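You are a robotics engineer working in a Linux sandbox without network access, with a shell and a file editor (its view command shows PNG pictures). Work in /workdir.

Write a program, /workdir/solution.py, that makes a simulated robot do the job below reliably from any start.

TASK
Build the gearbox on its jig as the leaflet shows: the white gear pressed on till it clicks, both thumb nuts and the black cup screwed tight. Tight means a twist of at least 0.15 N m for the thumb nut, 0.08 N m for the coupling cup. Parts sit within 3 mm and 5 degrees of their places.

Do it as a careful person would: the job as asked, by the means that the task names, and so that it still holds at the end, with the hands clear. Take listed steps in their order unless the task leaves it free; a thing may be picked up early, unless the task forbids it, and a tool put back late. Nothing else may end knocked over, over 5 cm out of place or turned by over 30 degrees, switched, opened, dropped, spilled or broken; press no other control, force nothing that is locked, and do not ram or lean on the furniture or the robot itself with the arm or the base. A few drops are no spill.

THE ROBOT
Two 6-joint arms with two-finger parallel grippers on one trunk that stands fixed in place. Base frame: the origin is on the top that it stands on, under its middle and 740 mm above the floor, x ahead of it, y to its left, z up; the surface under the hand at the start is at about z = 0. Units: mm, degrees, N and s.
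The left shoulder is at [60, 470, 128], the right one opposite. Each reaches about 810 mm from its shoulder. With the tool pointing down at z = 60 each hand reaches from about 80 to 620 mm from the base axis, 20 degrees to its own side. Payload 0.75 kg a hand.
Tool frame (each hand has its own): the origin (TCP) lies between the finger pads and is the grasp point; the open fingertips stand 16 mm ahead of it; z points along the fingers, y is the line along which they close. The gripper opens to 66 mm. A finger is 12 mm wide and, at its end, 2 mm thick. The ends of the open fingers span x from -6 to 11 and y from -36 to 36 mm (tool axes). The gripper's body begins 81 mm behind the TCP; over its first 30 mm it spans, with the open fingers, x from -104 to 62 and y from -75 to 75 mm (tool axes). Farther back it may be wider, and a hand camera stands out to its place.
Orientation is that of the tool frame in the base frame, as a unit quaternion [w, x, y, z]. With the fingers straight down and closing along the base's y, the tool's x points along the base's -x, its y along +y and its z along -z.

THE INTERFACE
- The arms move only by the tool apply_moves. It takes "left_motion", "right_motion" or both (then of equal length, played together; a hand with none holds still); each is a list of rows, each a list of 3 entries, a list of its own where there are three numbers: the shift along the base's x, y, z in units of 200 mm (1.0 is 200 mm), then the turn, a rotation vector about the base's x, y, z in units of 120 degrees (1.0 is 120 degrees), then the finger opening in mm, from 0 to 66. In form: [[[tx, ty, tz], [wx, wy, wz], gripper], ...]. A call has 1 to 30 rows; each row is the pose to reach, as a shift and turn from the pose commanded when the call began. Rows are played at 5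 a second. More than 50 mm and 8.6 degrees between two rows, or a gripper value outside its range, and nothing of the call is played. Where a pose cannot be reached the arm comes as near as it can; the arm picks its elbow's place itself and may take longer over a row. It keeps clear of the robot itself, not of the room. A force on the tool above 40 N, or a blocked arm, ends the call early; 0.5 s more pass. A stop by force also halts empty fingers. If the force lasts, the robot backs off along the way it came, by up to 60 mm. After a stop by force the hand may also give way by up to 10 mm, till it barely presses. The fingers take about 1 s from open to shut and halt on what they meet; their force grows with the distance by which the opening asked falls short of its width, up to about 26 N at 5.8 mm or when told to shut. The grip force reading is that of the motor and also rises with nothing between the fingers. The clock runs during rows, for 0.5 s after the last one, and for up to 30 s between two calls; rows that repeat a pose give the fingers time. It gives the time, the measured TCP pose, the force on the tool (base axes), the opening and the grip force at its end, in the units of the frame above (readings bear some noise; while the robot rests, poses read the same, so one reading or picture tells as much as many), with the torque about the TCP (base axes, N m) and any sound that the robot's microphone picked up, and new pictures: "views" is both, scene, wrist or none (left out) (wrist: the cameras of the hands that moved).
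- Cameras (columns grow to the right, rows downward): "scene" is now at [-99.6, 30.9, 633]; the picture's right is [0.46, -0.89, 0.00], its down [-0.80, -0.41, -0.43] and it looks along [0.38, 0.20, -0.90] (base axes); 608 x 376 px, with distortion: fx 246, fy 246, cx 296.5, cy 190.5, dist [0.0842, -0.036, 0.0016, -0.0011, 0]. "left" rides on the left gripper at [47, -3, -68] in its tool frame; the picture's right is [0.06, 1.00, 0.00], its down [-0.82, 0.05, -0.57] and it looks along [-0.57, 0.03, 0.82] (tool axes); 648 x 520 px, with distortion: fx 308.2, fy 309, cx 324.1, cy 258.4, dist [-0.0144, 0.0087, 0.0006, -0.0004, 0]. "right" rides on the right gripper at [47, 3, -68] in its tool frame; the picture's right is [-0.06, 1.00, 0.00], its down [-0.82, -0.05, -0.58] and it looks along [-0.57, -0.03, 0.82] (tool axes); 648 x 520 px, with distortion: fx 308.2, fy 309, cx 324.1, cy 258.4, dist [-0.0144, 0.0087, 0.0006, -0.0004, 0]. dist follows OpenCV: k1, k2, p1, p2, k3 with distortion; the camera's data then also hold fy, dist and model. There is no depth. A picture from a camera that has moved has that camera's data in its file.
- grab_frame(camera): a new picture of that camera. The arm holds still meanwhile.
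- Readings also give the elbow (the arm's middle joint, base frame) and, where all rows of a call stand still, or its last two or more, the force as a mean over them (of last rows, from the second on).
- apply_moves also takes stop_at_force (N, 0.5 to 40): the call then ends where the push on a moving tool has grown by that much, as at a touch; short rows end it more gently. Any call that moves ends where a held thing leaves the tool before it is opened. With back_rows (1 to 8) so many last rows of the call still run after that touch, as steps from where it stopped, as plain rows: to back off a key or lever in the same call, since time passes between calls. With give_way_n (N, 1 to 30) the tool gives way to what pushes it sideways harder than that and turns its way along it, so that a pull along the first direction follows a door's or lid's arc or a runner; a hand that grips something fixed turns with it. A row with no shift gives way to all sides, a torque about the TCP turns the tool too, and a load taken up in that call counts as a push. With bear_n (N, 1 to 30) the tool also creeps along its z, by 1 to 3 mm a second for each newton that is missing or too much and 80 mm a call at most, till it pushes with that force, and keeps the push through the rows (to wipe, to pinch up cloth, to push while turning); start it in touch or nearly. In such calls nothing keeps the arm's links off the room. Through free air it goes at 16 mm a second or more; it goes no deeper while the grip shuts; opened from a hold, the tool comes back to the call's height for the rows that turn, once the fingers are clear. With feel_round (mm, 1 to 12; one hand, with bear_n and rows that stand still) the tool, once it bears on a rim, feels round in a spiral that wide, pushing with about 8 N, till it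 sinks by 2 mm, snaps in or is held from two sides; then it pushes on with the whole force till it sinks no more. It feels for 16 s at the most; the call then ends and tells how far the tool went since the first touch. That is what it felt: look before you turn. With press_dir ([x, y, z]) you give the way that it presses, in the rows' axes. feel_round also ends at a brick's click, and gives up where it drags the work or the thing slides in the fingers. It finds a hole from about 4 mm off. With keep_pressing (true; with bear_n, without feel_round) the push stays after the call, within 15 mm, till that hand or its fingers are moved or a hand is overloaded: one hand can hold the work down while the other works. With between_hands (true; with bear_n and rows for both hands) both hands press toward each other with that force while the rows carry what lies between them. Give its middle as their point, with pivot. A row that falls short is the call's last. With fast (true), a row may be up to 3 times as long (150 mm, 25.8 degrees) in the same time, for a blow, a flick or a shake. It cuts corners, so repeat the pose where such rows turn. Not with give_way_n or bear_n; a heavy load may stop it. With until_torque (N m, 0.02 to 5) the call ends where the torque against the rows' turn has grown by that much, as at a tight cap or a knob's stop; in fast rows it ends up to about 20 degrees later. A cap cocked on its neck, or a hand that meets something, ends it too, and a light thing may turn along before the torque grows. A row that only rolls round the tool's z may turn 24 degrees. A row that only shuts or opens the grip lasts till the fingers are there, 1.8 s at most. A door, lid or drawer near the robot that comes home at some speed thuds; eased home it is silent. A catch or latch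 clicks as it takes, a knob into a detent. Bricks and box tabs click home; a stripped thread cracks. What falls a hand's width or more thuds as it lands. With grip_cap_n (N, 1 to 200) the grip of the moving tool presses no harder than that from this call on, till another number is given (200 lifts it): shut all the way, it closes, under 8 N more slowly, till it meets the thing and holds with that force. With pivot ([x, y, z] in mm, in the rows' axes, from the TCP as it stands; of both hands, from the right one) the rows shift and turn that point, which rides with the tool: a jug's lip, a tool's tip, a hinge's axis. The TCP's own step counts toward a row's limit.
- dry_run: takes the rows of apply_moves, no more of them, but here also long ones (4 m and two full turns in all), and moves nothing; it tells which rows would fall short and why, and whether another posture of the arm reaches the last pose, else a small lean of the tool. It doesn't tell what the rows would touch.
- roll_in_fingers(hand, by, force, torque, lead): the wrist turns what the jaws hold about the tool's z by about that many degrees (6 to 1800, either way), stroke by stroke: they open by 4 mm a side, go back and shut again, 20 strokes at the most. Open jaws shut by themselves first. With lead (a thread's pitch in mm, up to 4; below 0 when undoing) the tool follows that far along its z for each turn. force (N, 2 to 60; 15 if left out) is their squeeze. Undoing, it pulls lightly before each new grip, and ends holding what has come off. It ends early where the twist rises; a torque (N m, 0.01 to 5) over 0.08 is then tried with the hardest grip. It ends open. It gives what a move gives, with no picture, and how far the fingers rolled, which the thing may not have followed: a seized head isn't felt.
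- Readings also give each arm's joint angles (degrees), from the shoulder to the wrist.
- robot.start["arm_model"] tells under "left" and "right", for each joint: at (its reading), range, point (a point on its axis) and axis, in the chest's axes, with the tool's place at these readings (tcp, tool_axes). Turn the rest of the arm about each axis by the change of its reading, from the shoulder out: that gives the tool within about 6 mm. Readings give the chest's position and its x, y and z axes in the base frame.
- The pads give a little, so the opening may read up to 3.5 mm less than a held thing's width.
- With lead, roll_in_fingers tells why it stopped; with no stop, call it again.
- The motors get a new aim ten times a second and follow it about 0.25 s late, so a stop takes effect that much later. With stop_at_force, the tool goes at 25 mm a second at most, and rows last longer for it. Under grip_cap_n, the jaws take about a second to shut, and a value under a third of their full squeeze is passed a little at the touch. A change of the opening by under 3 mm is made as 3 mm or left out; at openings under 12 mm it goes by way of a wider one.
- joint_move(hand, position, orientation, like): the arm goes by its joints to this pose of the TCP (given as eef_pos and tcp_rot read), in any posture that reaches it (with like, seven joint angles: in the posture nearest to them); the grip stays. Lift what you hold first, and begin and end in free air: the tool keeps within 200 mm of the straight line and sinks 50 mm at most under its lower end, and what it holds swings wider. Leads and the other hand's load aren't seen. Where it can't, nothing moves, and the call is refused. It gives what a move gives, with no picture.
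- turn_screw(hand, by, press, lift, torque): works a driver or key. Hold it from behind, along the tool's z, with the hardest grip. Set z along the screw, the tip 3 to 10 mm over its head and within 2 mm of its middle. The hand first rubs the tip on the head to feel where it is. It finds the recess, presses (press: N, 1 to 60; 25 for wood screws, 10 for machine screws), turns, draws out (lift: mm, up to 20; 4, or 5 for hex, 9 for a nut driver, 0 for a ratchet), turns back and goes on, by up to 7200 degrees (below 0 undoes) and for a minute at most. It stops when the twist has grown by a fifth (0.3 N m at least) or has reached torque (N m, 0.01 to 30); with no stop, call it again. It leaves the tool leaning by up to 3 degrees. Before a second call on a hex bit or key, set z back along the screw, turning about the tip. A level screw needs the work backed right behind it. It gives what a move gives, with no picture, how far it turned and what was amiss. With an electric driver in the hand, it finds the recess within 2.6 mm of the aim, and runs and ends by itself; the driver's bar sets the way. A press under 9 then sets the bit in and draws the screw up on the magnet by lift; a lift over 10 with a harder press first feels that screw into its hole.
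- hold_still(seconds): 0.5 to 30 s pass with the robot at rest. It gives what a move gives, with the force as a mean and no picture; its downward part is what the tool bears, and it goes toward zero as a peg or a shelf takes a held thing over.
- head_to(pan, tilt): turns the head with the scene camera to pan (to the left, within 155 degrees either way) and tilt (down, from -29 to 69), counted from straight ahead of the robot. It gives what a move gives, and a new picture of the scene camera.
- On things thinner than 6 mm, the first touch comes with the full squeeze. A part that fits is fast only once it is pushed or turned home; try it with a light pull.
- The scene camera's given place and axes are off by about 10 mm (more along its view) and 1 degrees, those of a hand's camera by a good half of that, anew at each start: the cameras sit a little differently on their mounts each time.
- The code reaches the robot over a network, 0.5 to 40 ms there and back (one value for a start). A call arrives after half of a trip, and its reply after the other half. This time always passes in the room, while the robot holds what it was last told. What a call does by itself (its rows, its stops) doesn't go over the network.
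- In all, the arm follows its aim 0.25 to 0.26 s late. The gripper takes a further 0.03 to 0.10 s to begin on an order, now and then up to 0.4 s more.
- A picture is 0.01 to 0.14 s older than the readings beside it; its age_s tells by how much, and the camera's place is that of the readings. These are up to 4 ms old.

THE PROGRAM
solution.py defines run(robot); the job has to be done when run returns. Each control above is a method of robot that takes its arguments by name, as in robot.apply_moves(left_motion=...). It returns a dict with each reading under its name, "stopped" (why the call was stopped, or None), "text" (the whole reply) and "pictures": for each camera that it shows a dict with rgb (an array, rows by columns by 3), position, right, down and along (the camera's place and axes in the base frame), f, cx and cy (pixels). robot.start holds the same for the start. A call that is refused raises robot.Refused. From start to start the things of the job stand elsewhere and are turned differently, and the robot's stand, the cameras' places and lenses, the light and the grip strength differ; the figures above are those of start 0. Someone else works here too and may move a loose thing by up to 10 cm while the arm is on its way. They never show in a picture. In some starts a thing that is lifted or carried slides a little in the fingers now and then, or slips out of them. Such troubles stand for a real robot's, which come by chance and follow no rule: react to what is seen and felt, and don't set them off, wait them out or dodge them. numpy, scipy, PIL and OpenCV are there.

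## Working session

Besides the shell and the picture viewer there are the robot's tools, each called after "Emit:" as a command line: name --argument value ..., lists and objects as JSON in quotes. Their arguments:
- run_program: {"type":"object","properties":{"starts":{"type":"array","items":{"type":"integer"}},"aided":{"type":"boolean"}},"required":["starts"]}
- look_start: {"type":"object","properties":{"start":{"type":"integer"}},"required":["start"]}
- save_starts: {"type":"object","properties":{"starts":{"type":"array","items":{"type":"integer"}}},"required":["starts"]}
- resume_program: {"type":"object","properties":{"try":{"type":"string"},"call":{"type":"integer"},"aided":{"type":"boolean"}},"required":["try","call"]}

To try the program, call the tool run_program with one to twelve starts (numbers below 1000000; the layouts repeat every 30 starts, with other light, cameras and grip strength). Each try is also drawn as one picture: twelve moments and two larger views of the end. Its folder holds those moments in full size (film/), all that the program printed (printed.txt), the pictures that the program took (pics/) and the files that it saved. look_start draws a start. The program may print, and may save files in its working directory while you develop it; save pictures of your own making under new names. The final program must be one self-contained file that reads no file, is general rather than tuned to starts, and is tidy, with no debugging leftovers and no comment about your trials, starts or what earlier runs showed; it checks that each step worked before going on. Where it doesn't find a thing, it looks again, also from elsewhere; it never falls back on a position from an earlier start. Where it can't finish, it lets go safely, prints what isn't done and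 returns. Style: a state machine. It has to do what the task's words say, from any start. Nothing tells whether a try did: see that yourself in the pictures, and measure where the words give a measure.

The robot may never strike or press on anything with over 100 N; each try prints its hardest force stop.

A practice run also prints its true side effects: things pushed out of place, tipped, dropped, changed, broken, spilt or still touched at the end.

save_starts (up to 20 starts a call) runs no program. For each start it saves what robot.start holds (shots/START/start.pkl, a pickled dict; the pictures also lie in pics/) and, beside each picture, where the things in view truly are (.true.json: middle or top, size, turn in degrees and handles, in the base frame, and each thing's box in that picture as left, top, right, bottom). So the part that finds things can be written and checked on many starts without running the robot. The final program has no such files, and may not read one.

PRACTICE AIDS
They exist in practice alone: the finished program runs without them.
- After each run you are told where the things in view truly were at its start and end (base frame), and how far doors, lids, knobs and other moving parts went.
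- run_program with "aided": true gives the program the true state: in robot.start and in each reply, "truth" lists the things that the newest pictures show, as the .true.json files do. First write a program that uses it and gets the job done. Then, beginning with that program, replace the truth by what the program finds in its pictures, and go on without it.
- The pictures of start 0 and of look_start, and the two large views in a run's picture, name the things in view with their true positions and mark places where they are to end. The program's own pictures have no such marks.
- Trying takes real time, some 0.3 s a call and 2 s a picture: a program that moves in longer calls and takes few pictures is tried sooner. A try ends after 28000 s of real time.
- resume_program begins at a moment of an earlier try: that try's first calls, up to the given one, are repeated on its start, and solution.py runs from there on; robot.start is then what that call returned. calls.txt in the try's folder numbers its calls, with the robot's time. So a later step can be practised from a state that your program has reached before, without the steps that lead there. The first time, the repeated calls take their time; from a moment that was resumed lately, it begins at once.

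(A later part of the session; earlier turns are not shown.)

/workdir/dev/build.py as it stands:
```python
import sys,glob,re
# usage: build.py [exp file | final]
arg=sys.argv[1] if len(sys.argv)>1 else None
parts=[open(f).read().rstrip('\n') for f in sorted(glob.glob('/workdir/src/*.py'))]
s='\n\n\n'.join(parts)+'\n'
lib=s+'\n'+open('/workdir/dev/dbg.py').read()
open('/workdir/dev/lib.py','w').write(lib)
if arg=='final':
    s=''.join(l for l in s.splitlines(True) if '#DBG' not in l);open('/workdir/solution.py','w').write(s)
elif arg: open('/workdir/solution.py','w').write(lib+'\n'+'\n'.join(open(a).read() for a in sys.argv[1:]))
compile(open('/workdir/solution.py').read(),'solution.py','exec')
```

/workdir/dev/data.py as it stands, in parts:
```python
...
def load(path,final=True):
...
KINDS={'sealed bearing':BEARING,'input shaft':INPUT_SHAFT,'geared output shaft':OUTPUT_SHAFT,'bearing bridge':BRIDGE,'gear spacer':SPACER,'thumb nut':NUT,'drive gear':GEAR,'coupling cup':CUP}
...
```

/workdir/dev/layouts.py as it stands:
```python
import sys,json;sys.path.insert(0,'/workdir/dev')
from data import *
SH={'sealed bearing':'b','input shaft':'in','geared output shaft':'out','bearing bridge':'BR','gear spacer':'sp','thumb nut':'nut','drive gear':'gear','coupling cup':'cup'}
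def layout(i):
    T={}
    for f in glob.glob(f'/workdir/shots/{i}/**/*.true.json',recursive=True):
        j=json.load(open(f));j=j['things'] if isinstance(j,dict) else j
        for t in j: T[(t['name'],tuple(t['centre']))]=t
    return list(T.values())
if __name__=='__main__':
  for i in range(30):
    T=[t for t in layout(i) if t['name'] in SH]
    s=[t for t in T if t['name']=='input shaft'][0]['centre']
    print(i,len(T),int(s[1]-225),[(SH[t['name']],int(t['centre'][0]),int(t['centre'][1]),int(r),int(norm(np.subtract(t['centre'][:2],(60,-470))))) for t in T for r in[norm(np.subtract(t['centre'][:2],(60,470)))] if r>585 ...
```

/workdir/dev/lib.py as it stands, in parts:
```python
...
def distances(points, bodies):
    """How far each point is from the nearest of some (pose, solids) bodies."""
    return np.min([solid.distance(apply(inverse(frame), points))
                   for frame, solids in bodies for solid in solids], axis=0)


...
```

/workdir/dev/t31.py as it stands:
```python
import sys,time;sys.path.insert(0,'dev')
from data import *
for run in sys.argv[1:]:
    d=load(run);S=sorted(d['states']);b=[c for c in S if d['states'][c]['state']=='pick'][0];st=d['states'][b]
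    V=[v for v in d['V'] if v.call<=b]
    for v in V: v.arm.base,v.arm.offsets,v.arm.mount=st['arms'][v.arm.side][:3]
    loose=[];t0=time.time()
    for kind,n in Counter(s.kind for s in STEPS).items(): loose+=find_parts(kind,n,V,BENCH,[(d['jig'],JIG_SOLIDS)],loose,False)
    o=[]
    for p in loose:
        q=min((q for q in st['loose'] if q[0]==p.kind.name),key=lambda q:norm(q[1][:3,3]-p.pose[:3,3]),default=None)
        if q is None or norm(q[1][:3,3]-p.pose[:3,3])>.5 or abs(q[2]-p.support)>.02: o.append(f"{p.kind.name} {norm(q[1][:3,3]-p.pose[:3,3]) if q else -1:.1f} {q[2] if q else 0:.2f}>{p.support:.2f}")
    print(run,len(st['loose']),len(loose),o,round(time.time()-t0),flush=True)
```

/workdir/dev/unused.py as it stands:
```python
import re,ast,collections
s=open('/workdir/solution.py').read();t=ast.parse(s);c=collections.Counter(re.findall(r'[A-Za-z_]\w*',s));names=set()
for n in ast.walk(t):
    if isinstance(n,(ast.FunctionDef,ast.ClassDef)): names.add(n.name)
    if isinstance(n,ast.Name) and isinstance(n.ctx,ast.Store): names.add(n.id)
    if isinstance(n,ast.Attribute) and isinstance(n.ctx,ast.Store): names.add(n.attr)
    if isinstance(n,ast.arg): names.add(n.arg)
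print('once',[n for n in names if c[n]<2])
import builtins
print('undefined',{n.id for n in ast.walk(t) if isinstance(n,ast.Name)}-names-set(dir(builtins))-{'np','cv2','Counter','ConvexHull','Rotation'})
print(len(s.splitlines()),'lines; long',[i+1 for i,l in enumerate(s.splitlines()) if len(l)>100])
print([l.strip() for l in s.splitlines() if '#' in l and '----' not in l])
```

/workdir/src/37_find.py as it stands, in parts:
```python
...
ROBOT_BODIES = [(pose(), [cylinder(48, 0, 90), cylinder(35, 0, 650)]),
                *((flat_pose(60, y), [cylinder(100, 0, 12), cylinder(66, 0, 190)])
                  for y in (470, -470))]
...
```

View /workdir/v/a.png

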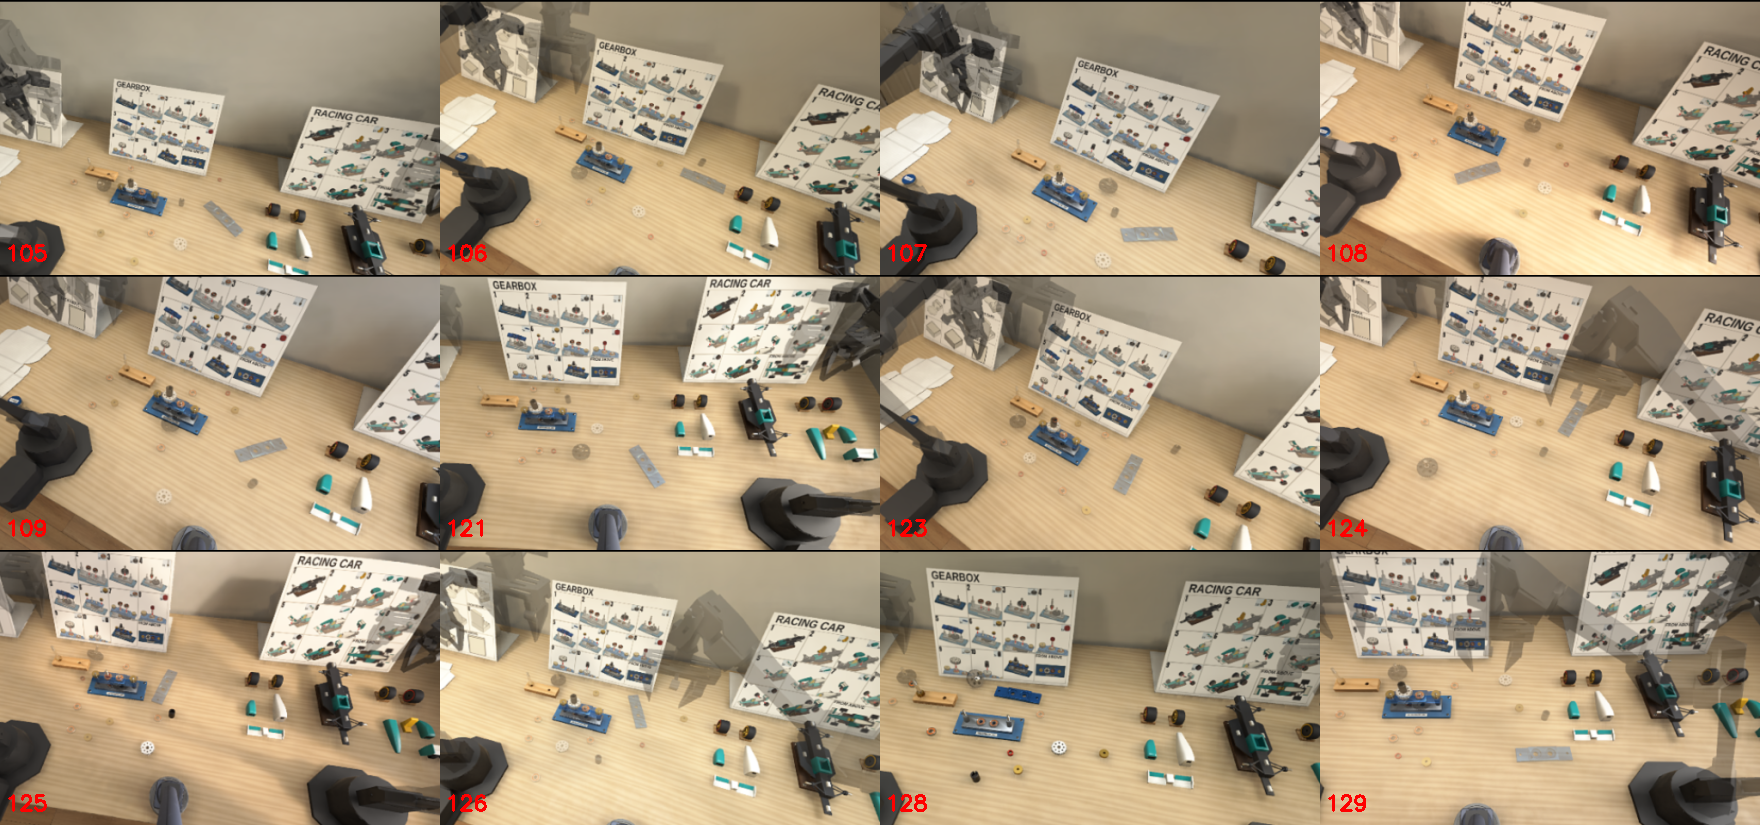

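```bash
cd /workdir; python - <<'E'
import cv2, numpy as np,json
N=(159,161,164,178,183,194,202,206)
ims=[cv2.imread(f'runs/042_start123/pics/{n}_left.png') for n in N]
ims=[cv2.resize(i,None,fx=.62,fy=.62,interpolation=cv2.INTER_AREA) for i in ims]
cv2.imwrite('v/a.png',np.vstack([np.hstack(ims[:4]),np.hstack(ims[4:])]))
for n in N: j=json.load(open(f'runs/042_start123/pics/{n}_left.json'));print(n,j['position'],j['along'])
E
sed -n 164,186p runs/042_start123/calls.txt | awk '{printf "%s:%s ",$1,$2}'; grep -l "arm was blocked" runs/03[2-9]*/printed.txt runs/04*/printed.txt
```

```text
159 [303.2, 289.4, 190.0] [0.3674, -0.4716, -0.8016]
161 [229.9, 287.0, 162.2] [0.7991, -0.247, -0.5481]
164 [361.1, 489.6, 183.7] [0.5998, 0.0671, -0.7974]
178 [362.1, 489.9, 146.9] [0.6041, 0.0696, -0.7939]
183 [451.8, 522.7, 270.3] [-0.3247, -0.4412, -0.8367]
194 [361.9, 486.5, 184.6] [0.6085, 0.0538, -0.7917]
202 [363.8, 490.3, 147.3] [0.6065, 0.0712, -0.7919]
206 [324.3, 333.2, 155.5] [0.1001, -0.6106, -0.7856]
164:410.5 165:412.6 166:414.6 167:416.7 168:417.6 169:419.1 170:419.8 171:424.6 172:426.7 173:427.4 174:429.6 175:431.7 176:433.8 177:435.9 178:438.1 179:439.8 180:444.9 181:445.6 182:449.2 183:449.9 184:453.5 185:454.2 186:455.2 runs/033_start19/printed.txt
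runs/033_start20/printed.txt
runs/033_start9/printed.txt
runs/037_start32/printed.txt
runs/042_start123/printed.txt
```

View /workdir/v/a.png

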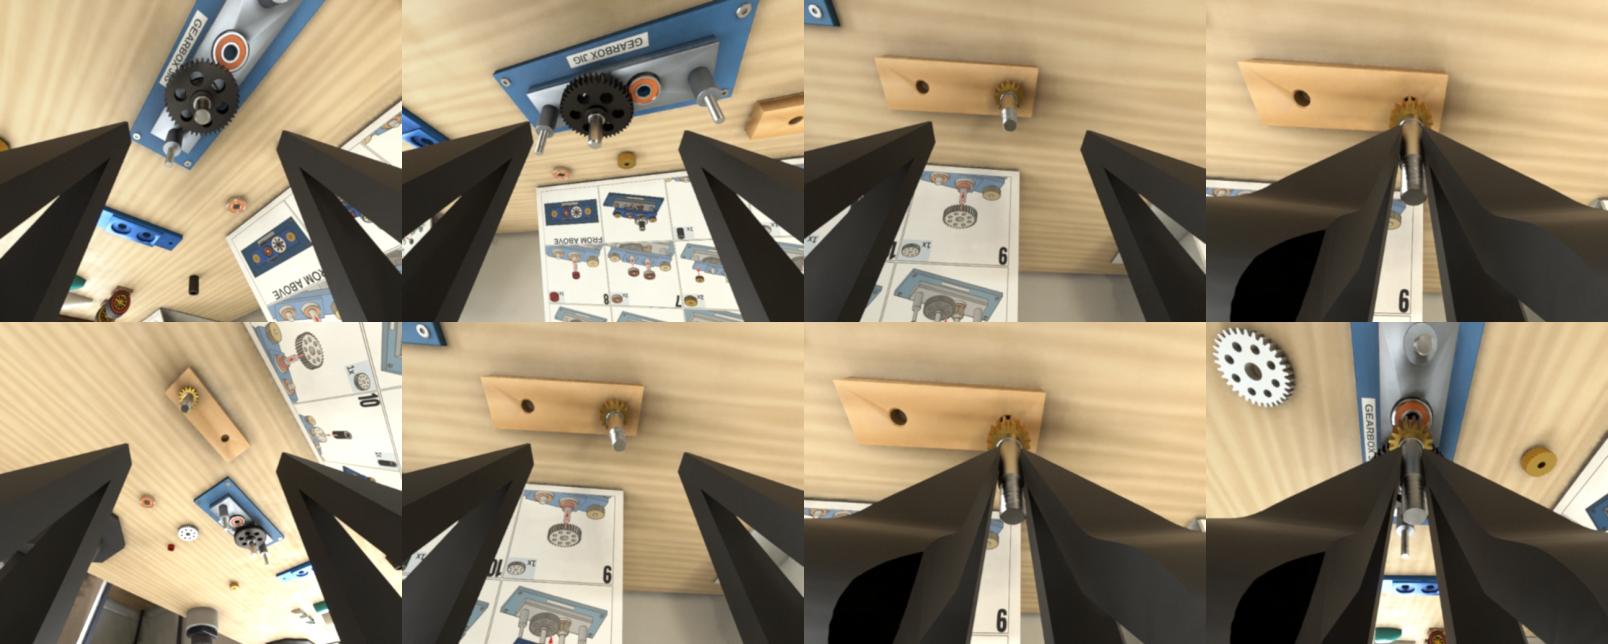

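```bash
cd /workdir; awk '{printf "%s:%.1f ",$1,$2-p;p=$2}' runs/042_start123/calls.txt | tr ' ' '\n' | sed -n 150,235p | tr '\n' ' '; echo; for r in 033_start19 033_start20 033_start9 037_start32; do echo == $r; grep -B3 "SETBACK.*blocked" runs/$r/out.txt | cut -c1-130 | grep -v '!!' | head -4; done; grep -n "def upright" -A4 src/10_geometry.py
```

```text
150:0.9 151:1.7 152:4.9 153:0.7 154:4.4 155:0.7 156:4.4 157:0.7 158:4.4 159:0.7 160:35.0 161:1.1 162:0.7 163:1.8 164:2.1 165:2.1 166:2.0 167:2.1 168:0.9 169:1.5 170:0.7 171:4.8 172:2.1 173:0.7 174:2.2 175:2.1 176:2.1 177:2.1 178:2.2 179:1.7 180:5.1 181:0.7 182:3.6 183:0.7 184:3.6 185:0.7 186:1.0 187:2.2 188:1.3 189:0.7 190:3.8 191:0.7 192:5.3 193:0.7 194:2.2 195:2.1 196:2.2 197:2.1 198:2.1 199:1.6 200:1.5 201:0.7 202:5.0 203:2.1 204:0.7 205:2.8 206:2.2 207:2.1 208:2.1 209:1.7 210:5.1 211:3.6 212:2.1 213:2.1 214:2.1 215:1.7 216:5.2 217:3.5 218:3.5 219:0.9 220:1.3 221:1.1 222:0.7 223:4.9 224:0.7 225:7.2 226:0.7 227:1.6 228:2.1 229:2.2 230:2.1 231:1.3 232:2.1 233:2.1 234:2.2 235:0.9 
== 033_start19
[420]  stroke 117.05 -0.93 0.0 [19.51 -5.44  5.09] -0.07 [ 2.8 -2.2  0.1] True  65.9
[428]  tight 0:12 3:8 6:6 9:9 12:6 15:4 18:13 20:14
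[433] SETBACK stopped in row 3 (left hand): the arm was blocked (hand on something outside); the commanded pose is now the measure
== 033_start20
[322]  stroke 125.93 -0.05 0.0 [16.53 -9.85  6.51] 0.02 [ 3.2 -4.8 -2.7] True  66.0
[330]  tight 0:1 3:8 5:5 8:14 11:8 14:10 17:13 20:14
[335] SETBACK stopped in row 3 (left hand): the arm was blocked (hand on something outside); the commanded pose is now the measure
== 033_start9
[349]  stroke 119.56 -0.46 0.0 [19.26 -6.27  5.13] -0.06 [ 1.6 -1.6 -2. ] True  45.8
[357]  tight 0:10 3:9 6:2 9:5 12:9 15:8 17:10 20:9
[362] SETBACK stopped in row 3 (left hand): the arm was blocked (hand on something outside); the commanded pose is now the measure
== 037_start32
87:def upright(frame):
88-    """Whether the frame's z is about plumb, either way up."""
89-    return abs(frame[2, 2]) > 0.99
90-
91-
```

```bash
cd /workdir; export OMP_NUM_THREADS=1; python dev/build.py; (timeout 280 python -u dev/fake.py 20 26 > /tmp/f1.txt 2>&1 &); cd dev; timeout 280 python -u t31.py 043_start16 043_start3 043_start20 043_start22 2>&1 | cut -c1-220 | tail -12; cat /tmp/f1.txt | cut -c1-250; cd ..; python dev/build.py final; python dev/unused.py; awk 'length>100' solution.py | head; wc -l solution.py
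```

```text
Traceback (most recent call last):
  File "/workdir/dev/t31.py", line 8, in <module>
    for kind,n in Counter(s.kind for s in STEPS).items(): loose+=find_parts(kind,n,V,BENCH,[(d['jig'],JIG_SOLIDS)],loose,False)
                                                                 ~~~~~~~~~~^^^^^^^^^^^^^^^^^^^^^^^^^^^^^^^^^^^^^^^^^^^^^^^^^^^^
TypeError: find_parts() missing 1 required positional argument: 'thorough'
once []
undefined {'setback'}
1964 lines; long []
['# An outline is an array with a row for each sample: point, tangent and contrast.', '# Seen from the camera, the inside lies to the left of the tangent.', "# Its frame lies on the bench under the plate's middle, with the label toward -x.", "# They lean back along the far side of the bench. A leaflet's frame lies in the middle of its foot.", "# A part's frame lies under its middle. The bridge's y runs toward its shorter end.", "fit = moved(0, 0, (0.3, 0.3, 0.3))  # a small part doesn't show so slight a lean", '# Views of the bench: place, yaw and pitch of the tool.', "# Views of the jig: the tool's yaw, the bearing and size of its lean, and the least distance.", 'if tilt > 25 and kind is not BRIDGE:  # it will be taken from the other side next', 'if home and kind is GEAR:  # it clicks only with one side up', "# The margin covers the wrist's friction; it shrinks where the pads keep slipping."]
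1964 solution.py
```

```bash
cd /workdir/dev; export OMP_NUM_THREADS=1; sed -i "s/JIG_SOLIDS)\],loose,False)/JIG_SOLIDS)],[],loose,False)/" t31.py; timeout 400 python -u t31.py 043_start16 043_start3 043_start20 043_start22 036_start54 036_start55 033_start26 033_start19 2>&1 | cut -c1-220 | tail -12; cat /tmp/f1.txt | cut -c1-250; cat > t34.py <<'E'
from data import *
from layouts import *
print(sorted((round(distances(np.array([t['centre']]),ROBOT_BODIES)[0]),i) for i in range(30) for t in layout(i) if t['name'] in KINDS)[:4])
E
python t34.py
```

```text
043_start16 12 12 [] 28
043_start3 12 12 [] 30
043_start20 12 12 [] 28
043_start22 12 12 [] 30
036_start54 12 12 ['spacer 0.1 0.93>0.96'] 32
036_start55 12 12 ['spacer 0.1 0.89>0.99'] 28
033_start26 12 12 ['input shaft 2.4 0.84>0.86', 'thumb nut 0.2 0.96>1.00'] 25
033_start19 12 12 ['input shaft 0.0 0.74>0.77', 'thumb nut 0.2 0.93>0.98', 'thumb nut 0.2 0.60>0.63', 'spacer 0.5 0.99>0.98'] 57
20 432 765 27 ok ['second thumb nut'] {}
26 429 756 33 ok ['second thumb nut'] {('right', 'screw black cup', 'joint'): array([ 55.,  28.,  95., 110.,  31.,  55.])}
[(27, 7), (39, 21), (46, 18), (53, 22)]
```

```bash
cd /workdir; python dev/build.py final; grep -c DBG solution.py; rm -rf old/src_044; cp -r src old/src_044; cp solution.py old/solution_044.py
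```

```text
0
```

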